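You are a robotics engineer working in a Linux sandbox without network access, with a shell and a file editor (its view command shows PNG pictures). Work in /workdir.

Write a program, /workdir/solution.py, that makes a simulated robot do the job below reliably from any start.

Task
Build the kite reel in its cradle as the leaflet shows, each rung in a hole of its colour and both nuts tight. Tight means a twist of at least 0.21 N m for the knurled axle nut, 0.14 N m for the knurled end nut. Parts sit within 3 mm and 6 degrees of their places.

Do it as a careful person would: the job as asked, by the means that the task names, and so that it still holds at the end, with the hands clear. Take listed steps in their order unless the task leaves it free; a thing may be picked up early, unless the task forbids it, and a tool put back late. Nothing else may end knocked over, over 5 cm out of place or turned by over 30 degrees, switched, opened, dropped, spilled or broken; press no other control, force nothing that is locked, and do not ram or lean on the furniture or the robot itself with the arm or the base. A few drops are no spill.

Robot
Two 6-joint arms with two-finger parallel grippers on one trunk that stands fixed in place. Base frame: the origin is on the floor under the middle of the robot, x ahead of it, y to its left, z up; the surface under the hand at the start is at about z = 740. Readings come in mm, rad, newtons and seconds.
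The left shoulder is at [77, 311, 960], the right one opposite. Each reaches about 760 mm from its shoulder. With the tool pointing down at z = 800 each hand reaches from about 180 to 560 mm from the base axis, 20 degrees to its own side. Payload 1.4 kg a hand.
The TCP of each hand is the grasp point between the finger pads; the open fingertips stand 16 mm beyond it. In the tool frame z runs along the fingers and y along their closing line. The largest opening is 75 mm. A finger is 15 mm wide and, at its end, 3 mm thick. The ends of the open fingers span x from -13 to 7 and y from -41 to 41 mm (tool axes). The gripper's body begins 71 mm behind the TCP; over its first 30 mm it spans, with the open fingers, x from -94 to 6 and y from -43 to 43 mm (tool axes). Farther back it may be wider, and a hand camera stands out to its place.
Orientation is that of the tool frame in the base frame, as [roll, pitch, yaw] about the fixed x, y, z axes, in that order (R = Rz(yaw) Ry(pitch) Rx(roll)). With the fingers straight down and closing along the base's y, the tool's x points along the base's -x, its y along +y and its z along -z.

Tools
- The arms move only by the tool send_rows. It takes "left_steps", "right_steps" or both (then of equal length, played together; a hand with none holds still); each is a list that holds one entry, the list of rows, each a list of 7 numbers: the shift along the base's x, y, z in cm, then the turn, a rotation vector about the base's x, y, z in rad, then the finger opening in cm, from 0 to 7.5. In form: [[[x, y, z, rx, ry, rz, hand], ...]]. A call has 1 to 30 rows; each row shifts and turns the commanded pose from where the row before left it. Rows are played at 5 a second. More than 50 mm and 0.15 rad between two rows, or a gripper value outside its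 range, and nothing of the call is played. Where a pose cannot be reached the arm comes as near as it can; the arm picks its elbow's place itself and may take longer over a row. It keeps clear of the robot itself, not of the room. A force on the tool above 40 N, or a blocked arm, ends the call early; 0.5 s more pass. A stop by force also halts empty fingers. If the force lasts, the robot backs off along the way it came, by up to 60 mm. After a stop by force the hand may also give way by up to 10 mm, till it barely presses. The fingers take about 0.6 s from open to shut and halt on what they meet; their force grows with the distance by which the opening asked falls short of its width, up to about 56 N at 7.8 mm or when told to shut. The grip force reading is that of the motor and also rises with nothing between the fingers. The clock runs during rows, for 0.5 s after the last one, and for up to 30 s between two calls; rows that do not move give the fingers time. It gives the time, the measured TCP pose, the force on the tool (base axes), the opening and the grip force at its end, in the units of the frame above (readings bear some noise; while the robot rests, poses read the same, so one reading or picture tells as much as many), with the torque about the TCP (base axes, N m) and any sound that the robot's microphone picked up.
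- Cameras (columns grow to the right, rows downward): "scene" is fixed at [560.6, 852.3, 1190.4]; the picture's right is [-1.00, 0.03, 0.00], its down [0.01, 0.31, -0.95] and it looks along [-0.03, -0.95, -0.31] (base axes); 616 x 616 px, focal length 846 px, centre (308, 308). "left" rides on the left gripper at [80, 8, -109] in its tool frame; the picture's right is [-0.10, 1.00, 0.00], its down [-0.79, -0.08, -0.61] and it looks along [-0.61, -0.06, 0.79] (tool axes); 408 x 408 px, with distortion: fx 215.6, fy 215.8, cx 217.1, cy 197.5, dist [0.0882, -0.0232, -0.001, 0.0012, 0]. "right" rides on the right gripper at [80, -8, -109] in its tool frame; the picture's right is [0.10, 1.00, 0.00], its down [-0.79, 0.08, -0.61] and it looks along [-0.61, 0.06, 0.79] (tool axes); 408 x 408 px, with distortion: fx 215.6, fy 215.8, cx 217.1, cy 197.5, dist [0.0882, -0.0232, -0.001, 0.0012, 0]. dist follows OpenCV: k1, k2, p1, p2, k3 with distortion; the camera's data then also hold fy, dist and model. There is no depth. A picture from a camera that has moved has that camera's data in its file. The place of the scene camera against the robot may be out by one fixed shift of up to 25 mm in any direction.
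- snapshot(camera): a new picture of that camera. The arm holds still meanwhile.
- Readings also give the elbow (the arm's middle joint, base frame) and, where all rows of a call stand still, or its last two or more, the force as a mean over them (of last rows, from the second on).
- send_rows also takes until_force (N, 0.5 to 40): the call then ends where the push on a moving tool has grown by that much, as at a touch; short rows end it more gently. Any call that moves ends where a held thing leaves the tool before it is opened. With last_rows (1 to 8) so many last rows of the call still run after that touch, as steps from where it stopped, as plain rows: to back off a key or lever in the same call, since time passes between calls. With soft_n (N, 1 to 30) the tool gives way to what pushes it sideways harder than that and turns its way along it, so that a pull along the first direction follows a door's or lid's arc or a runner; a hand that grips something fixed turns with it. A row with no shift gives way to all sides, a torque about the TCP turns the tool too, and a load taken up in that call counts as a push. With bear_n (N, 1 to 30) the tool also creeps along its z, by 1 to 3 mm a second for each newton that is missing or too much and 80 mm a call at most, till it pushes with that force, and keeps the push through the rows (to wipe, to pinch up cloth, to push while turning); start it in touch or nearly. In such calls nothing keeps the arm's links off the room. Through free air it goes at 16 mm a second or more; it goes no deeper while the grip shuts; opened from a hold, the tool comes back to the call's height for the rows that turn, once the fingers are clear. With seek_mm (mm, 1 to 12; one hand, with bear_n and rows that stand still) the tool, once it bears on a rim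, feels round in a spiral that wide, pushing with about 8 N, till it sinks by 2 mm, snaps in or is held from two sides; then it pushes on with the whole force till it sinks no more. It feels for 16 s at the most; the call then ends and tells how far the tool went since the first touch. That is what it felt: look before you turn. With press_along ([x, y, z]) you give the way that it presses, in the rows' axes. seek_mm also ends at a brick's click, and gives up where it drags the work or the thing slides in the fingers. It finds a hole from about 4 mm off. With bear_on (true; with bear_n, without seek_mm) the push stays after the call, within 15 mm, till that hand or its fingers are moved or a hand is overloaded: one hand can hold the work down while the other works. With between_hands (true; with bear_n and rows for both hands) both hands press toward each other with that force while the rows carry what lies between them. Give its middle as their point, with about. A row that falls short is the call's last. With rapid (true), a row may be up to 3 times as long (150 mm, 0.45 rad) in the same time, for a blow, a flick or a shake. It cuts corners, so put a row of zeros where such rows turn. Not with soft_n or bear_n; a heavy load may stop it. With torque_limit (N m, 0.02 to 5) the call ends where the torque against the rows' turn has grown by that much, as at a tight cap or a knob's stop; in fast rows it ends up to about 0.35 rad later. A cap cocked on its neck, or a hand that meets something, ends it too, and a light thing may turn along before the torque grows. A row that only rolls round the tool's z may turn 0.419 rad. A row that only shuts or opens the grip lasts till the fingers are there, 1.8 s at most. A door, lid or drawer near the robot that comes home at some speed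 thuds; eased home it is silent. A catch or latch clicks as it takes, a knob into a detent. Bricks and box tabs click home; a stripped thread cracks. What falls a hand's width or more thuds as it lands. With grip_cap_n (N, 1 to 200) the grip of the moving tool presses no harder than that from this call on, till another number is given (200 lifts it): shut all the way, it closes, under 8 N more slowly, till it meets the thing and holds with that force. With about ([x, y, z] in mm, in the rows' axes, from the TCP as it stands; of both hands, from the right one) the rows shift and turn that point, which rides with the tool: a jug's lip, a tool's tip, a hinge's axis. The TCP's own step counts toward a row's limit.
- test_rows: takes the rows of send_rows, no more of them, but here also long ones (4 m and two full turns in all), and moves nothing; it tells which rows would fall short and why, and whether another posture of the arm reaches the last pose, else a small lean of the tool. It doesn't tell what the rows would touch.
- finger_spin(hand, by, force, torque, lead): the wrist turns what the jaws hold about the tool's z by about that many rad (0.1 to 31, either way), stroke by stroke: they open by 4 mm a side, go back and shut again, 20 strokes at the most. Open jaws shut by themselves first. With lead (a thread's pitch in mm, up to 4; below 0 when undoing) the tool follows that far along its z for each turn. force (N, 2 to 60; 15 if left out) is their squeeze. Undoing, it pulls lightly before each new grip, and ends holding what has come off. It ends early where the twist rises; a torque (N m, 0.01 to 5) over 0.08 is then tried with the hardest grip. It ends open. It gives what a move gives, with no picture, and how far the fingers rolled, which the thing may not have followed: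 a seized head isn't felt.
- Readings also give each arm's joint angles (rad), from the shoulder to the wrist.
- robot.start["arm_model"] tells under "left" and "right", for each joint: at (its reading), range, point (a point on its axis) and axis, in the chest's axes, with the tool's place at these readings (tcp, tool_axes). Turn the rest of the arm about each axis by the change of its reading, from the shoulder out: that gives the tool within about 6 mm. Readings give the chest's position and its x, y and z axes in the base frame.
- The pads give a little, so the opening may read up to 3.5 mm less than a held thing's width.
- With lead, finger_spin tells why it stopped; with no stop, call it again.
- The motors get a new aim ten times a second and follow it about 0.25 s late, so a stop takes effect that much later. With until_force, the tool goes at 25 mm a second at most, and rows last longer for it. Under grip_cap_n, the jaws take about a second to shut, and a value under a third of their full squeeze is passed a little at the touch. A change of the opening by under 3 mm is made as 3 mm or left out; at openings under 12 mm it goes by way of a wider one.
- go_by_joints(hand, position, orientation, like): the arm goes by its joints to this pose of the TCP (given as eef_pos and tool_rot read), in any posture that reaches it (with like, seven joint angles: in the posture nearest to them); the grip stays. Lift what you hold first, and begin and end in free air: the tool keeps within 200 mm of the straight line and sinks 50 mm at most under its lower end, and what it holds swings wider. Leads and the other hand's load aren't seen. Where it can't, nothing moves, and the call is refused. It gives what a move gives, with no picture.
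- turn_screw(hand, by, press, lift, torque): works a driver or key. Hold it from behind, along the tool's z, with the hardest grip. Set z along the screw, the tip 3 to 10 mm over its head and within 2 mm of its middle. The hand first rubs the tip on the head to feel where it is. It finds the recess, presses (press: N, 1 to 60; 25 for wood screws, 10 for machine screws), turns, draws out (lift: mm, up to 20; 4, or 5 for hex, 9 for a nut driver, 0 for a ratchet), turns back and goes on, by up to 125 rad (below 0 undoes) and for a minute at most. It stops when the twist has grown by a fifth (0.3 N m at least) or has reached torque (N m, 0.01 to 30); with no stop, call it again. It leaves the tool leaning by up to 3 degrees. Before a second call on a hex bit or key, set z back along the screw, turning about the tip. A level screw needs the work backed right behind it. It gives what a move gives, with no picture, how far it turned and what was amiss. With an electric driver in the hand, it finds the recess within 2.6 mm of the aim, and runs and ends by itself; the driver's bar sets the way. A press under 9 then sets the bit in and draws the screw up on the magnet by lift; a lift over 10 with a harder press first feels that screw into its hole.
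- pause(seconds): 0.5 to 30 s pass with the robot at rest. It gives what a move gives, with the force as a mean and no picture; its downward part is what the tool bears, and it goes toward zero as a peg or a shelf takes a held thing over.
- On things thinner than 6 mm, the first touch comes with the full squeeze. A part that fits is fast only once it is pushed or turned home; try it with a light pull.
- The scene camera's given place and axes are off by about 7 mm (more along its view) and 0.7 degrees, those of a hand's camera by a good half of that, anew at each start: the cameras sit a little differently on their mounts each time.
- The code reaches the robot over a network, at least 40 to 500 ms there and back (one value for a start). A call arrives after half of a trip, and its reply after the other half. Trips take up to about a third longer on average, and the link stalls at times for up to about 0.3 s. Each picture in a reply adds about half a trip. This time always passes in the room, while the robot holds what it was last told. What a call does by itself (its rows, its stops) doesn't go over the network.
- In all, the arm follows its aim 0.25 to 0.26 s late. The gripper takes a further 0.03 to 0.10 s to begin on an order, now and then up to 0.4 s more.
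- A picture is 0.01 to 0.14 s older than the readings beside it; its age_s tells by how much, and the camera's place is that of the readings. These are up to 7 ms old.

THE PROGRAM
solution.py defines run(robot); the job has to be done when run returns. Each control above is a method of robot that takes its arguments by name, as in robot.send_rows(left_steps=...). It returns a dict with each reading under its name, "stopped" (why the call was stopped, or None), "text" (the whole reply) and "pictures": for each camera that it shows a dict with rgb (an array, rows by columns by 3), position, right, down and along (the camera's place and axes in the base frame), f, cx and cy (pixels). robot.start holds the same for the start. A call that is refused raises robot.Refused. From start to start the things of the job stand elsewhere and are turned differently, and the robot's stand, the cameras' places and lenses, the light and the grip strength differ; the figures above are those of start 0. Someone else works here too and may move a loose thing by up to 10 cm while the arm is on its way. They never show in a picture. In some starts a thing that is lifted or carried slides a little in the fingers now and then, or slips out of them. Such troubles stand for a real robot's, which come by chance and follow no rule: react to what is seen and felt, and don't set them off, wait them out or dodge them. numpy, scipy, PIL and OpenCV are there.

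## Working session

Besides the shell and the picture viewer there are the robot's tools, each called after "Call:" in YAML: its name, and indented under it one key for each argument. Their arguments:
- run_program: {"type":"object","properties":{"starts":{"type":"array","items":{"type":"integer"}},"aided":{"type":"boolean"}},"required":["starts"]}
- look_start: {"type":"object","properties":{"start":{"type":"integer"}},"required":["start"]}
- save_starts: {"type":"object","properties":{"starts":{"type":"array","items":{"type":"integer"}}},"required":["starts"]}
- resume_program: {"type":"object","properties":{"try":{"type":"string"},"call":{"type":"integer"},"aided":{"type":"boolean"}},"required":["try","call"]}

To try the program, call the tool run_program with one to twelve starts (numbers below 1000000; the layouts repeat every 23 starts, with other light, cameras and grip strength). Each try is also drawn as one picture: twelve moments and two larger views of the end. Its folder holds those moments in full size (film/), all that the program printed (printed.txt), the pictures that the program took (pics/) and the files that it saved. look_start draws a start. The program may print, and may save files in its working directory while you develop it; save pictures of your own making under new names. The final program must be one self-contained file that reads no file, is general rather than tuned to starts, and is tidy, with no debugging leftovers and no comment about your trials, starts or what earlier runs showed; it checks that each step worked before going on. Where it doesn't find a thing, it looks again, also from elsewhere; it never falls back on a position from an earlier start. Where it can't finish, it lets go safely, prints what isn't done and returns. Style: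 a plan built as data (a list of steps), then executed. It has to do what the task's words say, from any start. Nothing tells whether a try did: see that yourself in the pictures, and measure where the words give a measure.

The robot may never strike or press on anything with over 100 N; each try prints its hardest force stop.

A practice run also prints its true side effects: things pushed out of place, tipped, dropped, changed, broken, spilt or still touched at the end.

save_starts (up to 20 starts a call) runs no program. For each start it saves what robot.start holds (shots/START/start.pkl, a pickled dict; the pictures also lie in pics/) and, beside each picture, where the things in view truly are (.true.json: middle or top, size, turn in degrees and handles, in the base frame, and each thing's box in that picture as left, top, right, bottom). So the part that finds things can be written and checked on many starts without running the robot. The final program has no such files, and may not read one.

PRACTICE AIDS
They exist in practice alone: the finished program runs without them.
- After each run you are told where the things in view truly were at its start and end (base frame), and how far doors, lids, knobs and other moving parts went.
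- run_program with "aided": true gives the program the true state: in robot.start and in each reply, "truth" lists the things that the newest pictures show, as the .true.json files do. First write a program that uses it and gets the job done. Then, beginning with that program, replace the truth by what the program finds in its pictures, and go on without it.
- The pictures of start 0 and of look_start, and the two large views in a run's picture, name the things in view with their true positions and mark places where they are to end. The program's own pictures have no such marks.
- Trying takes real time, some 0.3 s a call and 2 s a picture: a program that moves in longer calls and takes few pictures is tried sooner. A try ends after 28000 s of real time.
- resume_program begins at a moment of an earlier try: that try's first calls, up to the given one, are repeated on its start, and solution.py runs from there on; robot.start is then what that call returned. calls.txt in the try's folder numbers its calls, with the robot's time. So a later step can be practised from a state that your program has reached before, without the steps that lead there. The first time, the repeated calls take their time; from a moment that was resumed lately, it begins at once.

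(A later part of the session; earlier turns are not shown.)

```bash
cd /workdir; cat src/30_vision.py src/35_fit.py
```

```text
# ----------------------------------------------------------------------------
# Pictures
# ----------------------------------------------------------------------------
# Bounds on log green, log red/green and log blue/green, all against the wood of the bottom cheek, and their softness.
PAINTS = {
    "red": ((-2.4, 0.4, 0.3), (0.40, 3.0, 0.22), (-0.25, 0.45, 0.15)),
    "green": ((-1.8, 0.4, 0.3), (-3.0, -0.36, 0.18), (-0.7, 0.10, 0.12)),
    "blue": ((-2.2, 0.4, 0.3), (-3.0, -0.35, 0.15), (0.60, 3.0, 0.20)),
    "yellow": ((-0.8, 1.2, 0.5), (-0.12, 0.15, 0.10), (-3.0, -0.55, 0.35)),
    "brass": ((-1.6, 0.8, 0.5), (-0.05, 0.30, 0.10), (-3.0, -0.35, 0.25)),
    "pale": ((-0.6, 0.8, 0.5), (-0.08, 0.06, 0.07), (-0.25, 0.00, 0.11)),
    "steel": ((-0.8, 0.8, 0.6), (-0.27, -0.13, 0.08), (0.28, 0.50, 0.10)),
    "metal": ((-1.5, 0.8, 0.6), (-0.27, -0.08, 0.08), (0.20, 0.50, 0.12)),
    "nylon": ((0.1, 1.4, 0.8), (-0.27, -0.13, 0.08), (0.28, 0.50, 0.10)),
    "black": ((-3.0, -0.70, 0.35), (-0.30, -0.09, 0.08), (0.25, 0.60, 0.10)),
    "dark": ((-4.0, -0.70, 0.80), (-3.0, 3.0, 1.0), (-3.0, 3.0, 1.0)),
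    "board": ((-1.6, -0.40, 0.20), (0.06, 0.35, 0.06), (0.0, 0.30, 0.10)),
}
USUAL_WOOD = np.array([130.0, 100.0, 63.5])


def lookup(image, pixels):
    flat = pixels.reshape(-1, 2).astype(np.float32)
    rows = np.resize(flat, (len(flat) // 1024 + 1, 1024, 2))
    found = cv2.remap(image, rows, None, cv2.INTER_LINEAR, borderMode=cv2.BORDER_REPLICATE)
    return found.reshape((-1,) + image.shape[2:])[:len(flat)].reshape(pixels.shape[:-1] + image.shape[2:])


def camera_pose(picture):
    pose = shift(picture["position"])
    axes = np.array([picture["right"], picture["down"], picture["along"]], float).T
    pose[:3, :3] = Rotation.from_matrix(axes).as_matrix()
    return pose


class View:
    """One picture of a hand's camera."""

    def __init__(self, picture, model, hand, gap, slack):
        self.model, self.hand, self.gap, self.slack = model, hand, gap, slack
        self.colour = cv2.GaussianBlur(np.asarray(picture["rgb"], np.float32), (0, 0), 0.7)
        self.focal = np.array([picture["f"], picture["fy"]])
        self.middle = np.array([picture["cx"], picture["cy"]])
        self.lens = np.array(picture["dist"], float)
        self.read_camera = camera_pose(picture)
        self.locate()

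    def locate(self):
        self.q = self.model.true_joints(self.read_camera @ inverse(self.model.read_mount)) + self.slack
        self.tool = self.model.tool(self.q)
        self.camera = self.tool @ self.model.mount
        self.own_hand = [solid.at(self.tool) for solid in hand_solids(self.hand, self.gap)[:4]]
        self.paints = {}

    def project(self, points, camera=None):
        camera = self.camera if camera is None else camera
        local = (points - place(camera)) @ camera[:3, :3]
        flat = local[..., :2] / np.maximum(local[..., 2:], 1e-3)
        k1, k2, p1, p2, k3 = self.lens
        x, y = flat[..., 0], flat[..., 1]
        r2 = np.minimum(x * x + y * y, 2.6)
        gain = 1 + r2 * (k1 + r2 * (k2 + r2 * k3))
        bent = [x * gain + 2 * p1 * x * y + p2 * (r2 + 2 * x * x), y * gain + 2 * p2 * x * y + p1 * (r2 + 2 * y * y)]
        return np.stack(bent, -1) * self.focal + self.middle

    def on_level(self, pixels, z):
        """Where the pixels' rays meet the level z."""
        flat = cv2.undistortPoints(((pixels - self.middle) / self.focal)[:, None], np.eye(3), self.lens)[:, 0]
        rays = np.c_[flat, np.ones(len(flat))] @ self.camera[:3, :3].T
        return place(self.camera) + rays * (z - self.camera[2, 3]) / np.minimum(rays[:, 2:], -1e-3)

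    def inside(self, pixels, border=3):
        return ((pixels > border) & (pixels < np.array(self.colour.shape[1::-1]) - 1 - border)).all(-1)

    def shows(self, points, screens=()):
        """Which points lie in the picture and are hidden neither by the hand nor by the screens."""
        ahead = carry(inverse(self.camera), points)
        seen = (ahead[:, 2] > 0.55 * norm(ahead, axis=-1)) & self.inside(self.project(points))
        for solid in self.own_hand + list(screens):
            seen[seen] = ~solid.hides(points[seen], place(self.camera), 1.0)
        return seen

    def paint(self, name):
        """How much each pixel looks like that paint, from 0 to 1."""
        if name not in self.paints:
            red, green, blue = np.moveaxis(np.log(self.colour / self.model.wood.astype(np.float32) + 0.06), -1, 0)
            self.paints[name] = np.prod([np.clip(1 - np.maximum(low - value, value - high) / soft, 0, 1) for value, (low, high, soft)
                                         in zip((green, red - green, blue - green), PAINTS[name])], axis=0)
        return self.paints[name]

    def edge_strength(self, pixels, outward, paint):
        """The contrast across each pixel, and how much it looks like the border of that paint."""
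        contrast = norm(lookup(self.colour, pixels + 0.7 * outward) - lookup(self.colour, pixels - 0.7 * outward), axis=-1)
        within, without = (lookup(self.paint(paint), pixels + s * outward) for s in (-1.7, 1.7))
        return contrast, contrast / (contrast + 8) * np.maximum(within - 0.6 * without, 0)


# ----------------------------------------------------------------------------
# Fitting the outlines of known things to pictures
# ----------------------------------------------------------------------------
JOINT_PLAY = rad([0.06, 0.04, 0.04, 0.06, 0.12, 0.12])


class Trace:
    """The outline of a thing in one view, as far as it is not hidden."""

    def __init__(self, view, drums, pose, screens=(), step_px=2.5):
        self.view = view
        eye = carry(inverse(pose), place(view.camera)[None])[0]
        points, outward, paints = [np.zeros((0, 3))], [np.zeros((0, 2))], []
        for drum in drums:
            pixel = norm(eye - drum.middle) / view.focal[0]
            if not drum.shows_outline(eye, pixel):
                continue
            local, along = drum.outline(eye, step_px * pixel)
            world = carry(pose, local)
            pixels = view.project(world)
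            across = unit(view.project(carry(pose, local + 0.1 * along)) - pixels) @ [[0, 1], [-1, 0]]
            across *= np.sign((across * (pixels - view.project(carry(pose, drum.middle[None])))).sum(1))[:, None]
            seen = view.inside(pixels) if isinstance(drum, Wire) else view.shows(world, screens)
            for other in drums:
                if other is not drum and other.solid:
                    seen &= ~other.solid.hides(local, eye, -0.3)
            points.append(local[seen])
            outward.append(across[seen])
            paints += [drum.paint] * seen.sum()
        self.points, self.outward, self.paints = np.vstack(points), np.vstack(outward), np.array(paints)
        self.edges, self.weight = np.zeros((len(paints), 2)), np.zeros(len(paints))

    def strength(self, pixels):
        """Contrast and border likeness for pixels shaped (..., points, 2)."""
        contrast, score = np.zeros((2,) + pixels.shape[:-1])
        for paint in set(self.paints):
            mine = self.paints == paint
            contrast[..., mine], score[..., mine] = self.view.edge_strength(pixels[..., mine, :], self.outward[mine], paint)
        return contrast, score * self.view.inside(pixels)

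    def best_slide(self, pixels, reach):
        """The shift in the picture that lays the outline best on what is seen."""
        steps = np.arange(-reach, reach + 0.1)
        slides = np.stack(np.meshgrid(steps, steps), -1).reshape(-1, 1, 2)
        score = self.strength(pixels + slides)[1].sum(-1) * (1 - 0.2 * (slides[:, 0] ** 2).sum(-1) / reach**2)
        return slides[score.argmax()]

    def snap(self, pixels, reach):
        """Finds the edge next to each outline point, to a fraction of a pixel."""
        steps = np.arange(-reach - 1, reach + 1.1, 0.5)
        contrast, score = self.strength(pixels + steps[:, None, None] * self.outward)
        before, here, after = contrast[:-2], contrast[1:-1], contrast[2:]
        score = score[1:-1] * ((here >= before) & (here > after)) / (1 + 0.5 * (steps[1:-1, None] / reach) ** 2)
        best = score.argmax(0), np.arange(len(pixels))
        offset = 0.25 * (before - after)[best] / np.minimum((before - 2 * here + after)[best], -1e-6)
        self.edges = pixels + (steps[1:-1][best[0]] + np.clip(offset, -0.5, 0.5))[:, None] * self.outward
        self.weight = np.clip(4 * score[best] - 0.2, 0, 1)

    def misfit(self, pixels):
        return ((pixels - self.edges) * self.outward).sum(-1)


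def ring_blobs(view):
    """Middles of the red and green patches of a picture, with 0 for red and 1 for green."""
    blobs = []
    for kind, paint in enumerate(("red", "green")):
        mask = (view.paint(paint) > 0.5).astype(np.uint8)
        for contour in cv2.findContours(mask, cv2.RETR_EXTERNAL, cv2.CHAIN_APPROX_NONE)[0]:
            m = cv2.moments(cv2.convexHull(contour))
            if 15 < m["m00"] < 2500:
                blobs.append((m["m10"] / m["m00"], m["m01"] / m["m00"], kind))
    return np.array(blobs).reshape(-1, 3)


def guess_disc(view):
    """The pose of the bottom cheek from its wreath of coloured rings, or None."""
    blobs = ring_blobs(view)
    if len(blobs) < 5:
        return None
    spots = view.on_level(blobs[:, :2], DISC_TOP) @ [1, 1j, 0]
    holes = HOLES @ [1, 1j, 0]
    wrong = 99 * (np.arange(8)[:, None] % 2 != blobs[:, 2])
    best = (3.5, None, None, None)
    for i, j in np.argwhere(np.abs(spots[:, None] - spots) < 125):
        first = int(blobs[i, 2])
        for second in range(first + 1, first + 4):
            scale = (spots[j] - spots[i]) / (holes[second] - holes[first])
            if second % 2 == blobs[j, 2] and 0.8 < abs(scale) < 1.25:
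                wreath = spots[i] + scale * (holes - holes[first])
                miss = np.abs(wreath[:, None] - spots) + wrong
                score = np.maximum(1 - miss.min(1) / 12, 0).sum()
                if score > best[0]:
                    best = (score, miss, wreath.mean(), np.angle(scale))
    _, miss, middle, yaw = best
    if miss is None:
        return None
    rough = shift(middle.real, middle.imag, DISC_TOP) @ turn(Z, yaw)
    hit = miss.min(1) < 10
    seen = blobs[miss.argmin(1)[hit], :2]
    fitted = least_squares(lambda x: np.r_[(view.project(carry(rough @ nudge(x), HOLES[hit])) - seen).ravel(), 5 * x[3:]],
                           np.zeros(6), loss="soft_l1")
    return rough @ nudge(fitted.x)


def lay_on(view, drums, pose, slide=0):
    """The pose at which an outline lies on the edges of one view, or None if it finds too few."""
    for reach in (3, 2, 1.5):
        trace = Trace(view, drums, pose)
        if len(trace.points) < 40:
            return None
        pixels = view.project(carry(pose, trace.points))
        trace.snap(pixels + (trace.best_slide(pixels, slide) if slide else 0), reach)
        scale, slide = np.array([10, 10, 10, 0.1, 0.1, 0.1]), 0

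        def misfit(x):
            return np.r_[trace.weight * trace.misfit(view.project(carry(pose @ nudge(x * scale), trace.points))), 0.2 * x]

        fitted = least_squares(misfit, least_squares(misfit, np.zeros(6)).x, loss="cauchy", f_scale=0.4)
        pose = pose @ nudge(fitted.x * scale)
    return pose if np.mean((trace.weight > 0.5) & (np.abs(fitted.fun[:-6]) < 0.6)) > 0.6 else None


def sight_disc(view):
    """The pose of the bottom cheek as this one view shows it, or None."""
    pose = guess_disc(view)
    return None if pose is None else lay_on(view, RINGS, pose)


def sight_fingers(view):
    """The two fingertips in the tool frame, and their pixels; None if they don't stand out."""
    edges = finger_edges(view.gap)
    poses = [lay_on(view, [edge], view.tool, slide=22) for edge in edges]
    if any(pose is None for pose in poses):
        return None
    tips = np.array([edge.chain[3] for edge in edges])
    return tips, np.vstack([view.project(carry(pose, tip[None])) for pose, tip in zip(poses, tips)])


def calibrate(model, disc, rings, tips, loose):
    """Fits an arm's errors to (view, pixels) of the rings and (view, points, pixels) of its fingertips.

    Returns the disc's pose, refitted if it is loose, and how far the rings of each view remain off, in pixels."""
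    read = np.array([view.read_camera for view, _ in rings]) @ inverse(model.read_mount)
    count, slack = len(model.SPREAD), np.array([view.slack for view, _ in rings])

    def moved(x):
        return disc @ shift(100 * x[-3] * loose, 100 * x[-2] * loose, 0) @ turn(Z, 0.3 * x[-1] * loose)

    def misfit(x):
        model.set(model.EXPECTED + x[:count] * model.SPREAD)
        cameras = model.tool(model.true_joints(read) + slack + x[count:-3].reshape(-1, 6) * JOINT_PLAY) @ model.mount
        holes = carry(moved(x), HOLES)
        off = [view.project(holes, camera) - pixels for (view, pixels), camera in zip(rings, cameras)]
        off += [view.project(points, model.mount) - pixels for view, points, pixels in tips]
        return np.r_[np.concatenate(off).ravel() / 0.2, x]

    start = np.r_[(model.errors - model.EXPECTED) / model.SPREAD, np.zeros(6 * len(rings) + 3)]
    fitted = least_squares(misfit, start, method="lm").x
    return moved(fitted), misfit(fitted)[:16 * len(rings)].reshape(-1, 16).std(1) * 0.2


@dataclass
class Subject:
    """A thing to be fitted: its drums, its pose, and how far each of the pose's six numbers may be off."""
    drums: list
    pose: np.ndarray
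    spread: np.ndarray
    screens: list = ()
    support: list = ()

    @property
    def solids(self):
        return [drum.solid.at(self.pose) for drum in self.drums if drum.solid]


def leeway(across, along, tilt, spin=1e-3):
    return np.r_[across, across, along, rad([tilt, tilt, spin])]


CAMERA_PLAY = np.r_[1.0, 1.0, 1.0, rad([0.17] * 3)]


def fit_poses(views, subjects, slide=6, anchored=True):
    """Moves the subjects until their outlines lie on the edges of all views.

    If anchored, the first view sets the frame; the other cameras may be off a little. Each subject's
    support becomes, for each view, the number of outline points that show and the share that found an edge."""
    starts, count = [subject.pose for subject in subjects], 6 * len(subjects)
    x = np.zeros(count + 6 * len(views))

    def poses(x):
        cameras = [view.camera @ nudge(off * CAMERA_PLAY * (k > 0 or not anchored))
                   for k, (view, off) in enumerate(zip(views, x[count:].reshape(-1, 6)))]
        return [start @ nudge(off * s.spread) for s, start, off in zip(subjects, starts, x.reshape(-1, 6))], cameras

    def outlines(x):
        things, cameras = poses(x)
        return [trace.view.project(carry(things[i], trace.points), cameras[k]) for i, k, trace in traces]

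    def misfit(x):
        off = [trace.weight * trace.misfit(pixels) for (_, _, trace), pixels in zip(traces, outlines(x))]
        return np.concatenate(off + [np.zeros(0)])

    for reach in (2.5, 2.0, 1.5):
        traces = [(i, k, Trace(view, s.drums, s.pose, [*s.screens, *(b for o in subjects if o is not s for b in o.solids)]))
                  for i, s in enumerate(subjects) for k, view in enumerate(views)]
        traces = [entry for entry in traces if len(entry[2].points) > 5]
        for (_, _, trace), pixels in zip(traces, outlines(x)):
            trace.snap(pixels + (trace.best_slide(pixels, slide) if slide and reach > 2 else 0), reach)
        for softness in (20.0, 1.2, 0.6) if reach > 2 else (0.6, 0.5):
            off = misfit(x)
            slopes = np.stack([(misfit(x + 1e-3 * step) - off) / 1e-3 for step in np.eye(len(x))], -1)
            weighted = slopes.T / (1 + (off / softness) ** 2)
            x = x - np.linalg.solve(weighted @ slopes + 0.5 * np.eye(len(x)), weighted @ off + 0.5 * x)
        for subject, pose in zip(subjects, poses(x)[0]):
            subject.pose = pose
    for subject in subjects:
        subject.support = np.zeros((len(views), 2))
    for (i, k, trace), pixels in zip(traces, outlines(x)):
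        subjects[i].support[k] = len(pixels), np.mean(trace.weight / (1 + (trace.misfit(pixels) / 0.9) ** 4))
```

```bash
cd /workdir; cat src/40_find.py src/50_arm.py
```

```text
# ----------------------------------------------------------------------------
# Finding parts
# ----------------------------------------------------------------------------
def lowest(kind, pose):
    """How far a part reaches below its middle."""
    return kind.height / 2 * abs(pose[2, 2]) + kind.drums[0].radius * np.sin(tilt_of(pose))


def patches(view, kind, level):
    """For each patch of the kind's paint and size: where it lies on that level, and the way it stretches."""
    painted, light = view.paint(kind.paint) > 0.5, view.colour[..., 1] / view.model.wood[1]
    masks = [cv2.morphologyEx(mask.astype(np.uint8), cv2.MORPH_OPEN, np.ones((3, 3), np.uint8))
             for mask in [painted] + [painted & (light > floor) for floor in (0.75, 1.0) if kind is HUB]]
    body, found = kind.drums[0], []
    sizes = np.array([np.pi * body.radius**2, 2 * body.radius * (body.high - body.low)])
    for contour in (c for mask in masks for c in cv2.findContours(mask, cv2.RETR_LIST, cv2.CHAIN_APPROX_NONE)[0]):
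        if 8 < len(contour) < 700:
            rim = view.on_level(contour[:, 0].astype(float), level)[:, :2]
            m = cv2.moments(cv2.convexHull(rim.astype(np.float32)))
            spot = np.array([m["m10"], m["m01"], level * m["m00"]]) / max(m["m00"], 1e-6)
            steep = -unit(spot - place(view.camera))[2]
            if steep > 0.25 and 0.3 * sizes.min() < m["m00"] * steep < 1.6 * sizes.sum():
                found.append((*spot, 0.5 * np.arctan2(2 * m["mu11"], m["mu20"] - m["mu02"])))
    return found


def guesses(kind, views, level, wanted):
    """Spots at which views show a patch, the best attested first, each with the way the patch stretches."""
    found = [(*patch, k) for k, view in enumerate(views) for patch in patches(view, kind, level) if wanted(np.array(patch[:3]))]
    found = np.array(found).reshape(-1, 5)
    near = norm(found[:, None, :2] - found[:, :2], axis=-1) < 6 + 0.1 * kind.height + 0.2 * kind.drums[0].radius
    onlookers = 3 + sum(view.shows(found[:, :3]) & (unit(place(view.camera) - found[:, :3])[:, 2] > 0.4) for view in views)
    while near.any():
        votes = np.array([len(set(found[row, 4])) for row in near])
        group = near[(votes * (votes > 1) / onlookers).argmax()].copy()
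        if votes.max() < 2:
            return
        yield found[group, :3].mean(0), np.angle(np.exp(2j * found[group, 3]).sum()) / 2
        near[group], near[:, group] = False, False


def best_views(views, kind, pose, screens, count):
    """Near views that show most of a part, taken from places well apart."""
    points = carry(pose, kind.skin[::max(1, len(kind.skin) // 24)])
    rays = np.array([place(pose) - place(view.camera) for view in views])
    merit = np.array([view.shows(points, screens).mean() ** 2 for view in views]) * (1 - 2 * unit(rays)[:, 2]) / norm(rays, axis=1)
    chosen = []
    while len(chosen) < count and merit.max() > 3e-4:
        chosen.append(views[merit.argmax()])
        merit *= np.clip(norm(unit(rays) - unit(rays[merit.argmax()]), axis=1) / 0.4, 0, 1) ** 0.5
    return chosen


def agreement(subject):
    """The share of a fitted outline that found an edge, each view counting by the root of its points."""
    weight = np.sqrt(subject.support[:, 0])
    return weight @ subject.support[:, 1] / (weight.sum() + 1.5)


def turned_to_holes(pose, views):
    """The top cheek's pose, spun so that its holes lie on the darkest spots."""
    spins = pose @ turn(Z, rad(np.arange(0, 45, 1.5)))
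    holes = carry(spins, HOLES - [0, 0, 2])
    light = sum(lookup(view.colour, view.project(holes)).sum((1, 2)) for view in views)
    return spins[light.argmin()]


def examine(kind, poses, views, screens):
    """Fits a part from each of the poses; returns the best agreement and the part, or 0 and None."""
    views = best_views(views, kind, poses[0], screens, 4)
    best = (0.0, None)
    for pose in poses if views else ():
        subject = Subject(kind.drums, pose, leeway(4, 3, 8 if kind.height < 20 else 4), screens)
        fit_poses(views, [subject], anchored=False)
        if kind is CHEEK:
            subject = Subject(kind.drums, turned_to_holes(subject.pose, views), leeway(2, 2, 2, 2), screens)
            fit_poses(views, [subject], slide=0, anchored=False)
        best = max(best, (agreement(subject), Part(kind, subject.pose, views)), key=lambda entry: entry[0])
        if best[0] < 0.25 and tilt_of(pose) < 0.1:
            break
    return best


def bedded(part):
    """The part, put exactly upright on one of its usual levels if it is nearly so."""
    foot = part.pose[2, 3] - part.kind.height / 2
    level = BENCH + min(part.kind.rests, key=lambda rest: abs(BENCH + rest - foot))
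    if tilt_of(part.pose) < rad(9) and abs(level - foot) < 4 + part.kind.height / 20:
        part.pose = shift(*place(part.pose)[:2], level + part.kind.height / 2) @ turn(Z, yaw_of(part.pose))
    return part


def stances(kind):
    """For each way a part may lie: the level of its middle and its turns for a patch that stretches along x."""
    leans = [shift(0, 0, 4) @ turn(Z, a) @ turn(Y, rad(28)) for a in rad(np.arange(0, 360, 60)) if kind in (AXLE_NUT, END_NUT)]
    for rest in kind.rests:
        yield BENCH + rest + kind.height / 2, [np.eye(4)] + leans
    if kind.height > 0.45 * kind.width and kind is not CHEEK:
        headings = (0, 90) if kind.reversible else (0, 90, 180, 270)
        yield BENCH + kind.radius, [turn(Z, a) @ turn(Y, np.pi / 2) for a in rad(headings)]


def apart(a, b):
    """Whether two parts can both be there."""
    return norm(place(a.pose) - place(b.pose)) > 0.8 * (a.kind.radius + b.kind.radius) * (1 - 0.5 * tilt_of(a.pose) / np.pi)


def find(kind, count, views, wanted, screens):
    """Up to that many parts of a kind that the views agree on, the surest first."""
    found, sure = [], 0.45 if kind.height > 60 or kind is CHEEK else 0.62
    tries = ([shift(spot) @ turn(Z, stretch) @ pose for pose in turns] for level, turns in stances(kind)
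             for spot, stretch in islice(guesses(kind, views, level, wanted), 3 * count + 6))
    for poses in tries:
        score, part = examine(kind, poses, views, screens)
        if score > 0.7 * sure and wanted(place(part.pose)) and part.pose[2, 3] - lowest(kind, part.pose) > BENCH - 5:
            rivals = [entry for entry in found if not apart(part, entry[1])]
            if all(score > other for other, _ in rivals):
                found = sorted([entry for entry in found if entry not in rivals] + [(score, part)], key=lambda entry: -entry[0])
        if sum(score > sure for score, _ in found) >= count:
            break
    return [bedded(part) for _, part in found[:count]]


# ----------------------------------------------------------------------------
# The bench from above
# ----------------------------------------------------------------------------
CELL = 4.0
GRID = shift(*np.meshgrid(np.arange(200, 950, CELL), np.arange(-520, 760, CELL), indexing="ij"), BENCH + 8)[..., :3, 3]
CRADLE_HALF = 89.0
WORK_RADIUS = 480.0


def blot(radius):
    return cv2.getStructuringElement(cv2.MORPH_ELLIPSE, (2 * int(radius / CELL) + 1,) * 2)


class BenchMap:
    """Where the boards lie and where the bench is bare. Boards far from the reel belong to another job."""

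    def __init__(self, views, disc):
        total = np.zeros(GRID.shape[:2] + (5,))
        for view in views:
            seen = view.shows(GRID.reshape(-1, 3)).reshape(GRID.shape[:2])
            rays = place(view.camera) - GRID[seen]
            layers = np.dstack([view.colour / view.model.wood, view.paint("board")]).astype(np.float32)
            values = np.c_[lookup(layers, view.project(GRID[seen])), np.ones(len(rays))]
            total[seen] += values * (rays[:, 2] ** 3 / norm(rays, axis=1) ** 5)[:, None]
        mean = total[..., :4] / np.maximum(total[..., 4:], 1e-12)
        local = carry(inverse(disc), GRID)[..., :2]
        cradle = np.abs(local).max(-1) < CRADLE_HALF
        mask = ((mean[..., 3] > 0.22) & (np.abs(local).max(-1) > CRADLE_HALF + 6)).astype(np.uint8)
        self.ours, self.theirs = np.zeros((2,) + cradle.shape, np.uint8)
        contours, nesting = cv2.findContours(mask, cv2.RETR_CCOMP, cv2.CHAIN_APPROX_NONE)
        cv2.fillPoly(mask, [c for c, inner in zip(contours, nesting[0, :, 3] >= 0) if inner and cv2.contourArea(c) * CELL**2 < 3500], 1)
        mask = cv2.morphologyEx(mask, cv2.MORPH_OPEN, np.ones((5, 5), np.uint8))
        for contour in cv2.findContours(mask, cv2.RETR_EXTERNAL, cv2.CHAIN_APPROX_NONE)[0]:
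            column, row = contour[:, 0].mean(0).astype(int)
            if min(cv2.minAreaRect(contour)[1]) * CELL > 32:
                cv2.fillPoly(self.ours if norm(local[row, column]) < 400 else self.theirs, [cv2.convexHull(contour)], 1)
        self.cradle, self.reel = cradle, place(disc)
        shade = np.log(mean[..., :3] + 0.06)
        shade -= np.median(shade[(norm(local, axis=-1) < 250) & ~cradle & (self.ours == 0)], axis=0)
        bare = (np.abs(shade[..., 1]) < 0.45) & (np.abs(shade - shade[..., 1:2]).max(-1) < 0.14) & ~cradle & (self.ours + self.theirs == 0)
        self.room = CELL * cv2.distanceTransform(bare.astype(np.uint8), cv2.DIST_L2, 5)

    def wanted(self, spot):
        """Whether a part of this job can lie there."""
        row, column = np.clip(np.round((spot - GRID[0, 0])[:2] / CELL).astype(int), 0, np.array(GRID.shape[:2]) - 1)
        return 60 < norm((spot - self.reel)[:2]) < WORK_RADIUS and not self.theirs[row, column]

    def points(self, flat_spots):
        """Obstacles: our boards with room for pegs and sockets except round flat parts, and what stands on the others."""
        def dots(mask, every):
            inner = cv2.erode(mask, blot(4)) > 0
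            inner[::every, ::every] = False
            return GRID[(mask > 0) & ~inner]

        boards = dots(self.ours, 2)
        near_flat = (norm(boards[:, None, :2] - flat_spots[:, :2], axis=-1) < 46).any(-1)
        others = dots(self.theirs, 4)[::2]
        behind = others[others[:, 0] > self.reel[0]]
        return np.vstack([boards, boards[~near_flat] + [0, 0, 17], dots(self.cradle.astype(np.uint8), 3) + [0, 0, 5],
                          *(others + [0, 0, z] for z in range(0, 100, 18)), *(behind[::2] + [0, 0, z] for z in range(115, 420, 30))])


# ----------------------------------------------------------------------------
# Moving an arm
# ----------------------------------------------------------------------------
class Trouble(Exception):
    """A step did not go as it should."""


class Lost(Trouble):
    """A part is not where it was taken to be."""


LINK_RADIUS = 42.0
ROOMY = 30.0
RANDOM = np.random.default_rng(0)


def line(first, last, step):
    """Poses along the straight way between two, the first left out."""
    swing = rotation_between(first, last)
    count = int(np.ceil(max(norm(place(last) - place(first)), 200 * norm(swing), 1e-6) / step))
    share = np.arange(1, count + 1)[:, None] / count
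    poses = shift(place(first) + share * (place(last) - place(first)))
    poses[:, :3, :3] = Rotation.from_rotvec(share * swing).as_matrix() @ first[:3, :3]
    return poses


class Arm:
    """One arm, in true coordinates. What it carries is its load, at the pose grasp in the tool frame."""

    def __init__(self, robot, hand):
        self.robot, self.hand, self.model = robot, hand, ArmModel(hand)
        self.load, self.grasp = None, None
        self.slack = np.zeros(6)
        self.note(robot.start)
        self.sync()
        self.opening = min(self.gap, 75.0)
        self.model.read_mount = inverse(self.read) @ camera_pose(robot.start["pictures"][hand])
        self.model.set(self.model.errors)

    def note(self, reply):
        self.read = shift(reply[self.hand + "_eef_pos"])
        self.read[:3, :3] = Rotation.from_euler("xyz", reply[self.hand + "_tool_rot"]).as_matrix()
        self.gap, self.squeeze = reply[self.hand + "_finger_gap"], reply[self.hand + "_finger_force"]
        self.moment = np.array(reply[self.hand + "_moment"], float)

    @property
    def q(self):
        return self.model.true_joints(self.read) + self.slack

    @property
    def tool(self):
        return self.model.tool(self.q)

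    @property
    def aimed(self):
        return self.model.tool(self.aim)

    def sync(self):
        """Takes the aim to be where the tool is; only right while it presses on nothing."""
        self.aim, self.read_aim = self.q, self.read

    def bearing(self, points):
        away = np.asarray(points)[..., :2] - place(self.model.base)[:2]
        return np.arctan2(away[..., 1], away[..., 0])

    def posture(self, swing, reach, height, tilt):
        """Joint angles with the tool in line with the arm, from the arm's base."""
        return joints(turn(Z, swing) @ shift(reach, 0, height) @ leaning(0, tilt))[0]

    def solids(self, gap=None):
        carried = self.load.solids(self.grasp) if self.load else []
        return hand_solids(self.hand, self.gap if gap is None else gap) + carried

    def bones(self, q):
        """Shoulder, elbow, forearm end and wrist."""
        frames = [self.model.base @ frame for frame in links(q)[:3]]
        return np.stack([0 * place(frames[0]) + place(self.model.base)] + [place(frame) for frame in frames], -2)

    def points(self, q=None):
        """The arm as an obstacle to the other one."""
        q = self.q if q is None else q
        bones = self.bones(q)
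        spine = np.vstack([np.linspace(a, b, 8) for a, b in zip(bones, bones[1:])])
        skin = (spine[:, None] + LINK_RADIUS * np.r_[np.eye(3), -np.eye(3)]).reshape(-1, 3)
        corners = [(solid.corners[:, None] + solid.corners).reshape(-1, 3) / 2 for solid in self.solids()]
        return np.vstack([skin, carry(self.model.tool(q), np.unique(np.vstack(corners).round(-1), axis=0))])

    def clearance(self, q, cloud, solids=None):
        """For each set of joint angles, the least room between the arm and the cloud or the bench."""
        solids = self.solids() if solids is None else solids
        q = np.atleast_2d(q)
        if len(q) > 200:
            return np.concatenate([self.clearance(part, cloud, solids) for part in np.array_split(q, 2)])
        tool = self.model.tool(q)
        corners = np.vstack([solid.corners for solid in solids])
        world = carry(tool, corners)
        room = np.minimum(world[..., 2].min(-1) - BENCH, ROOMY)
        near = cloud[((cloud > world.min((0, 1)) - ROOMY) & (cloud < world.max((0, 1)) + ROOMY)).all(-1)]
        local = carry(inverse(tool), near)
        pose, point = np.nonzero(((local > corners.min(0) - ROOMY) & (local < corners.max(0) + ROOMY)).all(-1))
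        local = local[pose, point]
        for solid in solids:
            np.minimum.at(room, pose, solid.distance(local))
        tall = cloud[cloud[:, 2] > BENCH + 75][::2]
        bones = self.bones(q)
        for a, b in zip(bones.swapaxes(0, 1)[1:], bones.swapaxes(0, 1)[2:]) if len(tall) else ():
            away, along = tall - a[:, None], (b - a)[:, None]
            share = np.clip((away * along).sum(-1, keepdims=True) / (along**2).sum(-1, keepdims=True), 0, 1)
            room = np.minimum(room, norm(away - share * along, axis=-1).min(-1) - LINK_RADIUS)
        return room

    def play(self, q, openings=None, hold=0, **options):
        """Sends the arm through these joint angles, from where it was last aimed."""
        q = np.reshape(q, (-1, 6))
        motor, swing, slack = q.copy(), self.aim[0], self.aim[0] - self.model.true_joints(self.read_aim)[0]
        for row in motor:
            if abs(row[0] - swing) > 0.3 * SWING_BACKLASH:
                swing, slack = row[0], -SWING_BACKLASH * np.sign(row[0] - swing)
            row[0] -= slack
        reads = [self.read_aim, *self.model.read_tool(motor)]
        rows = []
        for a, b, opening in zip(reads, reads[1:], openings or [self.opening] * len(q)):
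            step = np.r_[(place(b) - place(a)) / 10, rotation_between(a, b)]
            count = int(max(norm(step[:3]) / 4.5, norm(step[3:]) / 0.14)) + 1
            self.opening = opening
            rows += [np.r_[step / count, opening / 10].tolist()] * count
        rows += [[0.0] * 6 + [self.opening / 10]] * hold
        swing, before = self.q[0], self.q[0] - self.slack[0]
        for first in range(0, len(rows), 30):
            reply = self.robot.send_rows(**{self.hand + "_steps": [rows[first:first + 30]]}, **options)
            self.note(reply)
            if reply["stopped"]:
                break
        after = self.q[0] - self.slack[0]
        for angle in [a for a in motor[:, 0] if min(abs(a - before), abs(a - after)) > 2 * SWING_BACKLASH] + [after]:
            swing = np.clip(swing, angle - SWING_BACKLASH, angle + SWING_BACKLASH)
        self.slack = np.r_[swing - after, np.zeros(5)]
        self.aim, self.read_aim = q[-1] if len(q) else self.aim, reads[-1]
        if reply["stopped"]:
            self.sync()
        if self.load and self.gap < 0.5 * self.load.kind.width:
            raise Lost(f"the {self.load.kind.name} slipped out of the fingers")
        if reply["stopped"]:
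            raise Trouble(f"the {self.hand} arm was stopped: {reply['stopped']}")

    def set_fingers(self, opening, **options):
        if opening != self.opening or options:
            self.opening = float(opening)
            self.play(np.empty((0, 6)), hold=1, **options)

    def slide(self, tool, step=12.0, hold=0):
        """A straight move of the aim."""
        q, possible = self.model.solve(line(self.aimed, tool, step), spare=0.0)
        if not possible[-1]:
            raise Trouble(f"the {self.hand} arm cannot reach that far")
        self.play(q, hold=hold)

    def settle(self, tool, step=12.0, within=1.0, tries=3):
        """A straight move through free air that ends where the tool is measured to be there."""
        for _ in range(tries):
            self.sync()
            self.slide(tool, step, hold=1)
            if norm((place(self.tool) - place(tool)) * [1, 1, 0.7]) < within:
                break
        self.sync()

    def retreats(self, q):
        """Postures beside, behind and above q, with the tool turned alike."""
        aside = np.vstack([circle(50, count=6), np.outer([0, -120, -230], [1, 0, 0])]) @ turn(Z, q[0])[:3, :3].T
        tools = shift(np.vstack([aside + [0, 0, up] for up in (25, 80, 160, 250)])) @ self.model.tool(q)
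        vias, possible = self.model.solve(tools)
        return vias[possible & (place(tools)[:, 2] < BENCH + 380)]

    def between(self, a, b, step):
        """Joint angles from a to b, easing in and out."""
        length = max(norm(place(self.model.tool(a)) - place(self.model.tool(b))), 260 * np.abs(b - a).max())
        share = np.linspace(0, 1, int(1.4 * length / step) + 3)[1:, None]
        return a + (b - a) * share**2 * (3 - 2 * share)

    def route(self, goal, cloud, margin):
        """The shortest chain of postures to the goal that keeps the margin, or None."""
        ends = np.array([self.q, goal])
        vias = np.vstack([self.retreats(q) for q in ends] + [self.posture(q[0], 300, 90, 1.0)[None] for q in ends])
        nodes = np.vstack([ends, vias[self.clearance(vias, cloud) > 0.6 * margin]])
        spots, spare = place(self.model.tool(nodes)), self.clearance(ends, cloud)
        cost = 80 + norm(spots[:, None] - spots, axis=-1) + 120 * norm(nodes[:, None] - nodes, axis=-1)
        checked = set()
        while True:
            total, before = dijkstra(cost, indices=1, return_predecessors=True)
            if np.isinf(total[0]):
                return None
            chain = [0]
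            while chain[-1] != 1:
                chain.append(before[chain[-1]])
            fresh = [pair for pair in zip(chain, chain[1:]) if pair not in checked]
            if not fresh:
                return nodes[chain]
            i, j = fresh[0]
            q = self.between(nodes[i], nodes[j], 16)
            gone = norm(place(self.model.tool(q))[:, None] - spots[:2], axis=-1)
            if np.any(self.clearance(q, cloud) < np.minimum(margin, (spare - 1.5 + 0.15 * gone).min(-1))):
                cost[i, j] = cost[j, i] = np.inf
            checked |= {(i, j), (j, i)}

    def travel(self, goal, cloud, margin=20.0):
        chain = self.route(goal, cloud, margin)
        chain = self.route(goal, cloud, margin / 2.5) if chain is None else chain
        if chain is None:
            raise Trouble(f"the {self.hand} arm has no clear way")
        self.sync()
        step = 32.0 if self.load else 44.0
        self.play(np.vstack([self.between(a, b, step) for a, b in zip(chain, chain[1:])]), hold=2)
        self.sync()

    def look(self):
        picture = self.robot.snapshot(camera=self.hand)["pictures"][self.hand]
        return View(picture, self.model, self.hand, self.gap, self.slack)

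    def viewpoints(self, points, distance, elevation, azimuth, roll=0.0, count=3000):
        """Joint angles from which the camera sees all the points. Each range is (low, high)."""
        distance, elevation, azimuth, sway, dip, roll = (
            RANDOM.uniform(*span, count) for span in (distance, elevation, azimuth, (-0.7, 0.7), (0, 0.65), (-roll, roll)))
        ray = np.stack([np.cos(elevation) * np.cos(azimuth), np.cos(elevation) * np.sin(azimuth), -np.sin(elevation)], -1)
        tools = leaning(azimuth + sway, CAMERA_SQUINT + dip - elevation, roll)
        tools[:, :3, 3] = points.mean(0) - distance[:, None] * ray - place(tools @ self.model.mount)
        q, possible = self.model.solve(tools, spare=5.0)
        q, tools = q[possible], tools[possible]
        ahead = carry(inverse(tools @ self.model.mount), points)
        seen = (np.abs(ahead[..., :2]) < 0.72 * ahead[..., 2:]).all(-1)
        for solid in self.solids()[:3]:
            seen &= ~solid.hides(carry(inverse(tools), points), place(self.model.mount), 4.0)
        return q[seen.all(-1)]
```

```bash
cd /workdir; cat src/60_survey.py src/70_grips.py
```

```text
# ----------------------------------------------------------------------------
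# Getting to know the arms and the bench
# ----------------------------------------------------------------------------
PARKED = (0.0, 230, 70, 0.3)
FACING_WALL = (0.0, 400, 150, 1.2)
# Postures to look over the bench from: inward swing, reach, height over the shoulder, tilt.
NEAR_LOOKS = [(0.0, 300, 80, 0.15), (0.25, 370, 80, 0.3), (0.5, 310, 80, 0.3)]
FAR_LOOKS = [(0.55, 480, 60, 0.45), (0.25, 490, 50, 0.42), (0.0, 470, 50, 0.36)]


class Workshop:
    """The two arms and all that is known about the bench."""

    def __init__(self, robot):
        self.arms = [Arm(robot, hand) for hand in ("right", "left")]
        self.disc, self.bench = None, None
        self.views, self.parts = [], []

    def other(self, arm):
        return self.arms[arm is self.arms[0]]

    def standing(self, without=None):
        return [part for part in self.parts if part is not without and all(part is not arm.load for arm in self.arms)]

    def cloud(self, arm, without=None):
        """Points on all that the arm must not touch."""
        points = [self.other(arm).points()] + [part.points() for part in self.standing(without)]
        points += [] if self.disc is None else [carry(self.disc, REEL_POINTS)]
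        flat = np.array([place(part.pose) for part in self.parts if part.kind.height < 20]).reshape(-1, 3)
        return np.vstack(points + ([self.bench.points(flat)] if self.bench else []))

    def screens(self, without=None):
        """The bodies that may hide a thing from a camera."""
        return [solid for part in self.standing(without) for solid in part.solids()] + [DISC.solid.at(self.disc @ shift(0, 0, -2))]

    def strike(self, arm, posture):
        swing, *rest = posture
        q = arm.posture(-SIDE[arm.hand] * swing, *rest)
        if np.abs(q - arm.q).max() > 0.06:
            arm.travel(q, self.cloud(arm))

    def park(self, arm):
        self.strike(arm, PARKED)

    def ring_pixels(self, view):
        """Where the rings lie in a view, numbered as in the other views; None if they don't show."""
        seen = sight_disc(view)
        if seen is None:
            return None
        if self.disc is None:
            self.disc = shift(*place(seen)[:2], DISC_TOP) @ turn(Z, yaw_of(seen))
        quarters = np.round(rotation_between(seen, self.disc)[2] / (np.pi / 2))
        return view.project(carry(seen @ turn(Z, quarters * np.pi / 2), HOLES))

    def calibrate_arm(self, arm):
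        """Finds the arm's errors from its own fingertips and from the rings, coming nearer as they get known."""
        tips, rings = [], []

        def look():
            self.views.append(arm.look())
            pixels = self.ring_pixels(self.views[-1])
            rings.extend([] if pixels is None else [(self.views[-1], pixels)])

        def refit():
            while True:
                self.disc, off = calibrate(arm.model, self.disc, rings, tips, loose=arm is self.arms[0])
                if len(rings) <= 5 or off.max() < 0.4:
                    return
                del rings[off.argmax()]

        for swing in (0.0, 0.4, -0.3):
            self.strike(arm, (swing, *FACING_WALL[1:]))
            for opening in (75, 36):
                arm.set_fingers(opening)
                view = arm.look()
                seen = sight_fingers(view)
                tips += [] if seen is None else [(view, *seen)]
            if len(tips) >= 2:
                break
        arm.set_fingers(0)
        for posture in NEAR_LOOKS + [(swing, 400, 110, 0.55) for swing in (0.3, 0.6, 0.9, 0.0)]:
            if posture in NEAR_LOOKS or not rings:
                self.strike(arm, posture)
                look()
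        if not rings or not tips:
            raise Trouble(f"the {arm.hand} camera does not find the reel or its own fingers")
        for distance, margin in [((270, 340), 30)] * 2 + [((210, 280), 20)] * 3 + [((170, 230), 10)] * 8:
            if len(rings) >= 9 and margin == 10:
                break
            refit()
            bearing = arm.bearing(place(self.disc))
            q = arm.viewpoints(carry(self.disc, 1.2 * HOLES), distance, rad([25, 70]), bearing + rad([-45, 45]), roll=0.5)
            wide = self.cloud(arm) + [0, 0, margin]
            wide = np.vstack([wide + offset for offset in circle(margin, count=4)])
            q = q[:400][(arm.clearance(q[:400], wide) > 25) & (place(arm.model.tool(q[:400]))[:, 2] > BENCH + 125 + margin)]
            if len(q):
                novelty = norm((q[:, None] - [view.q for view, _ in rings]) * [2, 1, 1, 1, 1, 0.7], axis=-1).min(-1)
                arm.travel(q[novelty.argmax()], wide)
                look()
        if len(rings) < 6:
            raise Trouble(f"the {arm.hand} camera sees the reel too poorly")
        refit()
        wood = carry(self.disc, circle(30))
        arm.model.wood = np.median(np.vstack([lookup(view.colour, view.project(wood)) for view, _ in rings]), axis=0)
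        self.look_over(arm, FAR_LOOKS)
        for view in self.views:
            view.locate()

    def look_over(self, arm, postures):
        arm.set_fingers(0)
        for posture in postures:
            self.strike(arm, posture)
            self.views.append(arm.look())
        self.park(arm)

    def look_closer(self, spots):
        """Takes a picture of each spot from above, with the nearer arm."""
        for arm in self.arms:
            for spot in spots:
                if arm is min(self.arms, key=lambda arm: norm(spot - place(arm.model.base))):
                    cloud = self.cloud(arm)
                    q = arm.viewpoints(spot + circle(50, count=4), (200, 320), rad([45, 85]), arm.bearing(spot) + rad([-50, 50]))[:60]
                    q = q[(arm.clearance(q, cloud) > 25) & (place(arm.model.tool(q))[:, 2] > BENCH + 130)] if len(q) else q
                    if len(q):
                        arm.travel(q[0], cloud)
                        self.views.append(arm.look())
            self.park(arm)

    def missing(self):
        return [kind for kind, count in KIT.items() if count > sum(part.kind is kind for part in self.parts)]

    def find_parts(self, kinds):
        """Finds the loose parts of these kinds anew in the pictures at hand."""
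        self.parts = [part for part in self.parts if part.fitted or part.kind not in kinds]
        for kind in kinds:
            def wanted(spot):
                return self.bench.wanted(spot) and all(apart(Part(kind, shift(spot)), part) for part in self.parts)

            self.parts += find(kind, KIT[kind] - sum(part.kind is kind for part in self.parts), self.views, wanted, self.screens())
        for part in [part for part in self.parts if part.kind in RUNGS.values() and not part.fitted]:
            score, again = examine(part.kind, [part.pose], self.views, self.screens(part))
            part.pose = bedded(again).pose if score > 0.4 else part.pose

    def take_stock(self):
        """Maps the bench and finds all loose parts, looking from more places while some are missing."""
        self.bench = BenchMap(self.views, self.disc)
        self.find_parts(list(KIT))
        for radius in (200, 300, 130):
            if self.missing():
                spots = carry(self.disc, circle(radius, BENCH - DISC_TOP, 10) @ turn(Z, radius)[:3, :3])
                self.look_closer([spot for spot in spots if self.bench.wanted(spot)])
                self.find_parts(self.missing())

    def survey_again(self):
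        self.views = []
        for arm in self.arms:
            self.look_over(arm, NEAR_LOOKS + FAR_LOOKS)
        self.take_stock()


# ----------------------------------------------------------------------------
# Choosing grips
# ----------------------------------------------------------------------------
LEAST_ROOM = 1.8
HEADINGS = turn(Z, rad(np.arange(0, 360, 5)))
HOVER = (30, 33)
RETREAT = (55, 8)


@dataclass
class Seat:
    """Where a part is to rest, how far above that it begins to engage, and the marks of the reel to steer by."""
    pose: np.ndarray
    rise: float
    marks: list = ()


@dataclass
class Choice:
    """A way to take a part: with which arm, the tool's pose in the part's frame, and how wide to open."""
    cost: float = np.inf
    arm: Arm = None
    part: Part = None
    grip: np.ndarray = None
    opening: float = 0.0


def grip_pose(kind, tilt, bite, lead):
    tool = leaning(0, rad(tilt))
    return shift(-lead, 0, kind.height / 2 - bite - carry(tool, FINGER.corners)[:, 2].min()) @ tool


def grips(kind):
    """The kind's grips in its own frame, each with a cost for being less liked, the cheapest first."""
    ranked = [(i + 3 * j + k, grip_pose(kind, tilt, bite, lead)) for (i, tilt), (j, bite), (k, lead)
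              in product(enumerate(kind.tilts), enumerate(kind.bites), enumerate(kind.leads))]
    return sorted(ranked, key=lambda entry: entry[0])


def release_height(kind, grip):
    """How far above its seat a part is let go, so that the fingers stay clear of what it will rest on."""
    return max(0.0, 0.5 - kind.height / 2 - carry(grip, FINGER.corners)[:, 2].min())


def way_in(tools):
    """The poses that a hand passes to take a part and lift it."""
    return np.stack([drawn(tools, *way) for way in ((0, 0), (0, 6), (12, 16), HOVER, (0, 30))], -3)


def way_down(tools, rise):
    """The poses that a hand passes to lower a part and leave it."""
    heights = np.linspace(0, rise + 10, int(rise / 35) + 3)
    return np.stack([drawn(tools, 0, up) for up in heights] + [drawn(tools, *RETREAT)], -3)


def strain(arm, chains, cloud, opening):
    """For each chain of tool poses, how tight and awkward it is; infinite where the arm can't follow it."""
    q, possible = arm.model.solve(chains)
    able, cost = possible.all(-1), np.full(len(chains), np.inf)
    if able.any():
        q = q[able]
        room = arm.clearance(q.reshape(-1, 6), cloud, hand_solids(arm.hand, opening)).reshape(q.shape[:2])
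        tight = np.where(room > LEAST_ROOM, np.maximum(12 - room, 0) ** 2 / 12, np.inf).mean(1)
        cost[able] = tight + 2 * (q[..., 4] ** 2).max(1) + 0.25 / q[..., 2].min(1)
    return cost


def seating_costs(arm, kind, grip, seat, cloud):
    """The tool's pose on letting go and its strain, for each heading."""
    tools = drawn(seat.pose @ HEADINGS @ grip, 0, release_height(kind, grip))
    return tools, strain(arm, way_down(tools, seat.rise), cloud, kind.width + 12)


def choose(shop, parts, seat, arms):
    """The easiest way to take one of the parts to the seat."""
    kind, best = parts[0].kind, Choice()
    clouds = {(arm, part): shop.cloud(arm, part) for arm in arms for part in parts}
    for (rank, grip), arm in product(grips(kind), arms):
        if rank + 2 > best.cost:
            break
        seating = seating_costs(arm, kind, grip, seat, clouds[arm, parts[0]])[1]
        seating = np.tile(seating.reshape(kind.turns, -1).min(0), kind.turns)
        for part, (narrow, spare) in product(parts, enumerate((18, 10))) if seating.min() + rank < best.cost else ():
            for flip in (0, np.pi) if kind.reversible and tilt_of(part.pose) > 1 else (0,):
                options = turn(X, flip) @ HEADINGS @ grip
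                cost = rank + 2 * narrow + seating + strain(arm, way_in(part.pose @ options), clouds[arm, part], kind.width + spare)
                if cost.min() < best.cost:
                    best = Choice(cost.min(), arm, part, options[cost.argmin()], kind.width + spare)
    return best


def choose_strokes(shop, nut, travel):
    """The arm and the tool's poses for turning a nut clockwise, from the start of a stroke to its end."""
    best = (np.inf, None, None)
    for arm, (rank, tilt) in product(shop.arms, enumerate((56, 62, 68))):
        tools = nut.pose @ HEADINGS @ grip_pose(nut.kind, tilt, nut.kind.bites[0], 6)
        chains = np.stack([tools, drawn(tools, 0, -travel), drawn(tools, *HOVER)], -3)
        cost = strain(arm, chains, shop.cloud(arm, nut), nut.kind.width + 12)
        for count in range(6, 15, 2):
            strokes = (np.arange(len(tools))[:, None] - np.arange(count + 1)) % len(tools)
            total = cost[strokes].max(1) + 0.5 * rank + 90 / count
            if total.min() < best[0]:
                best = (total.min(), arm, tools[strokes[total.argmin()]])
    return best[1:]
```

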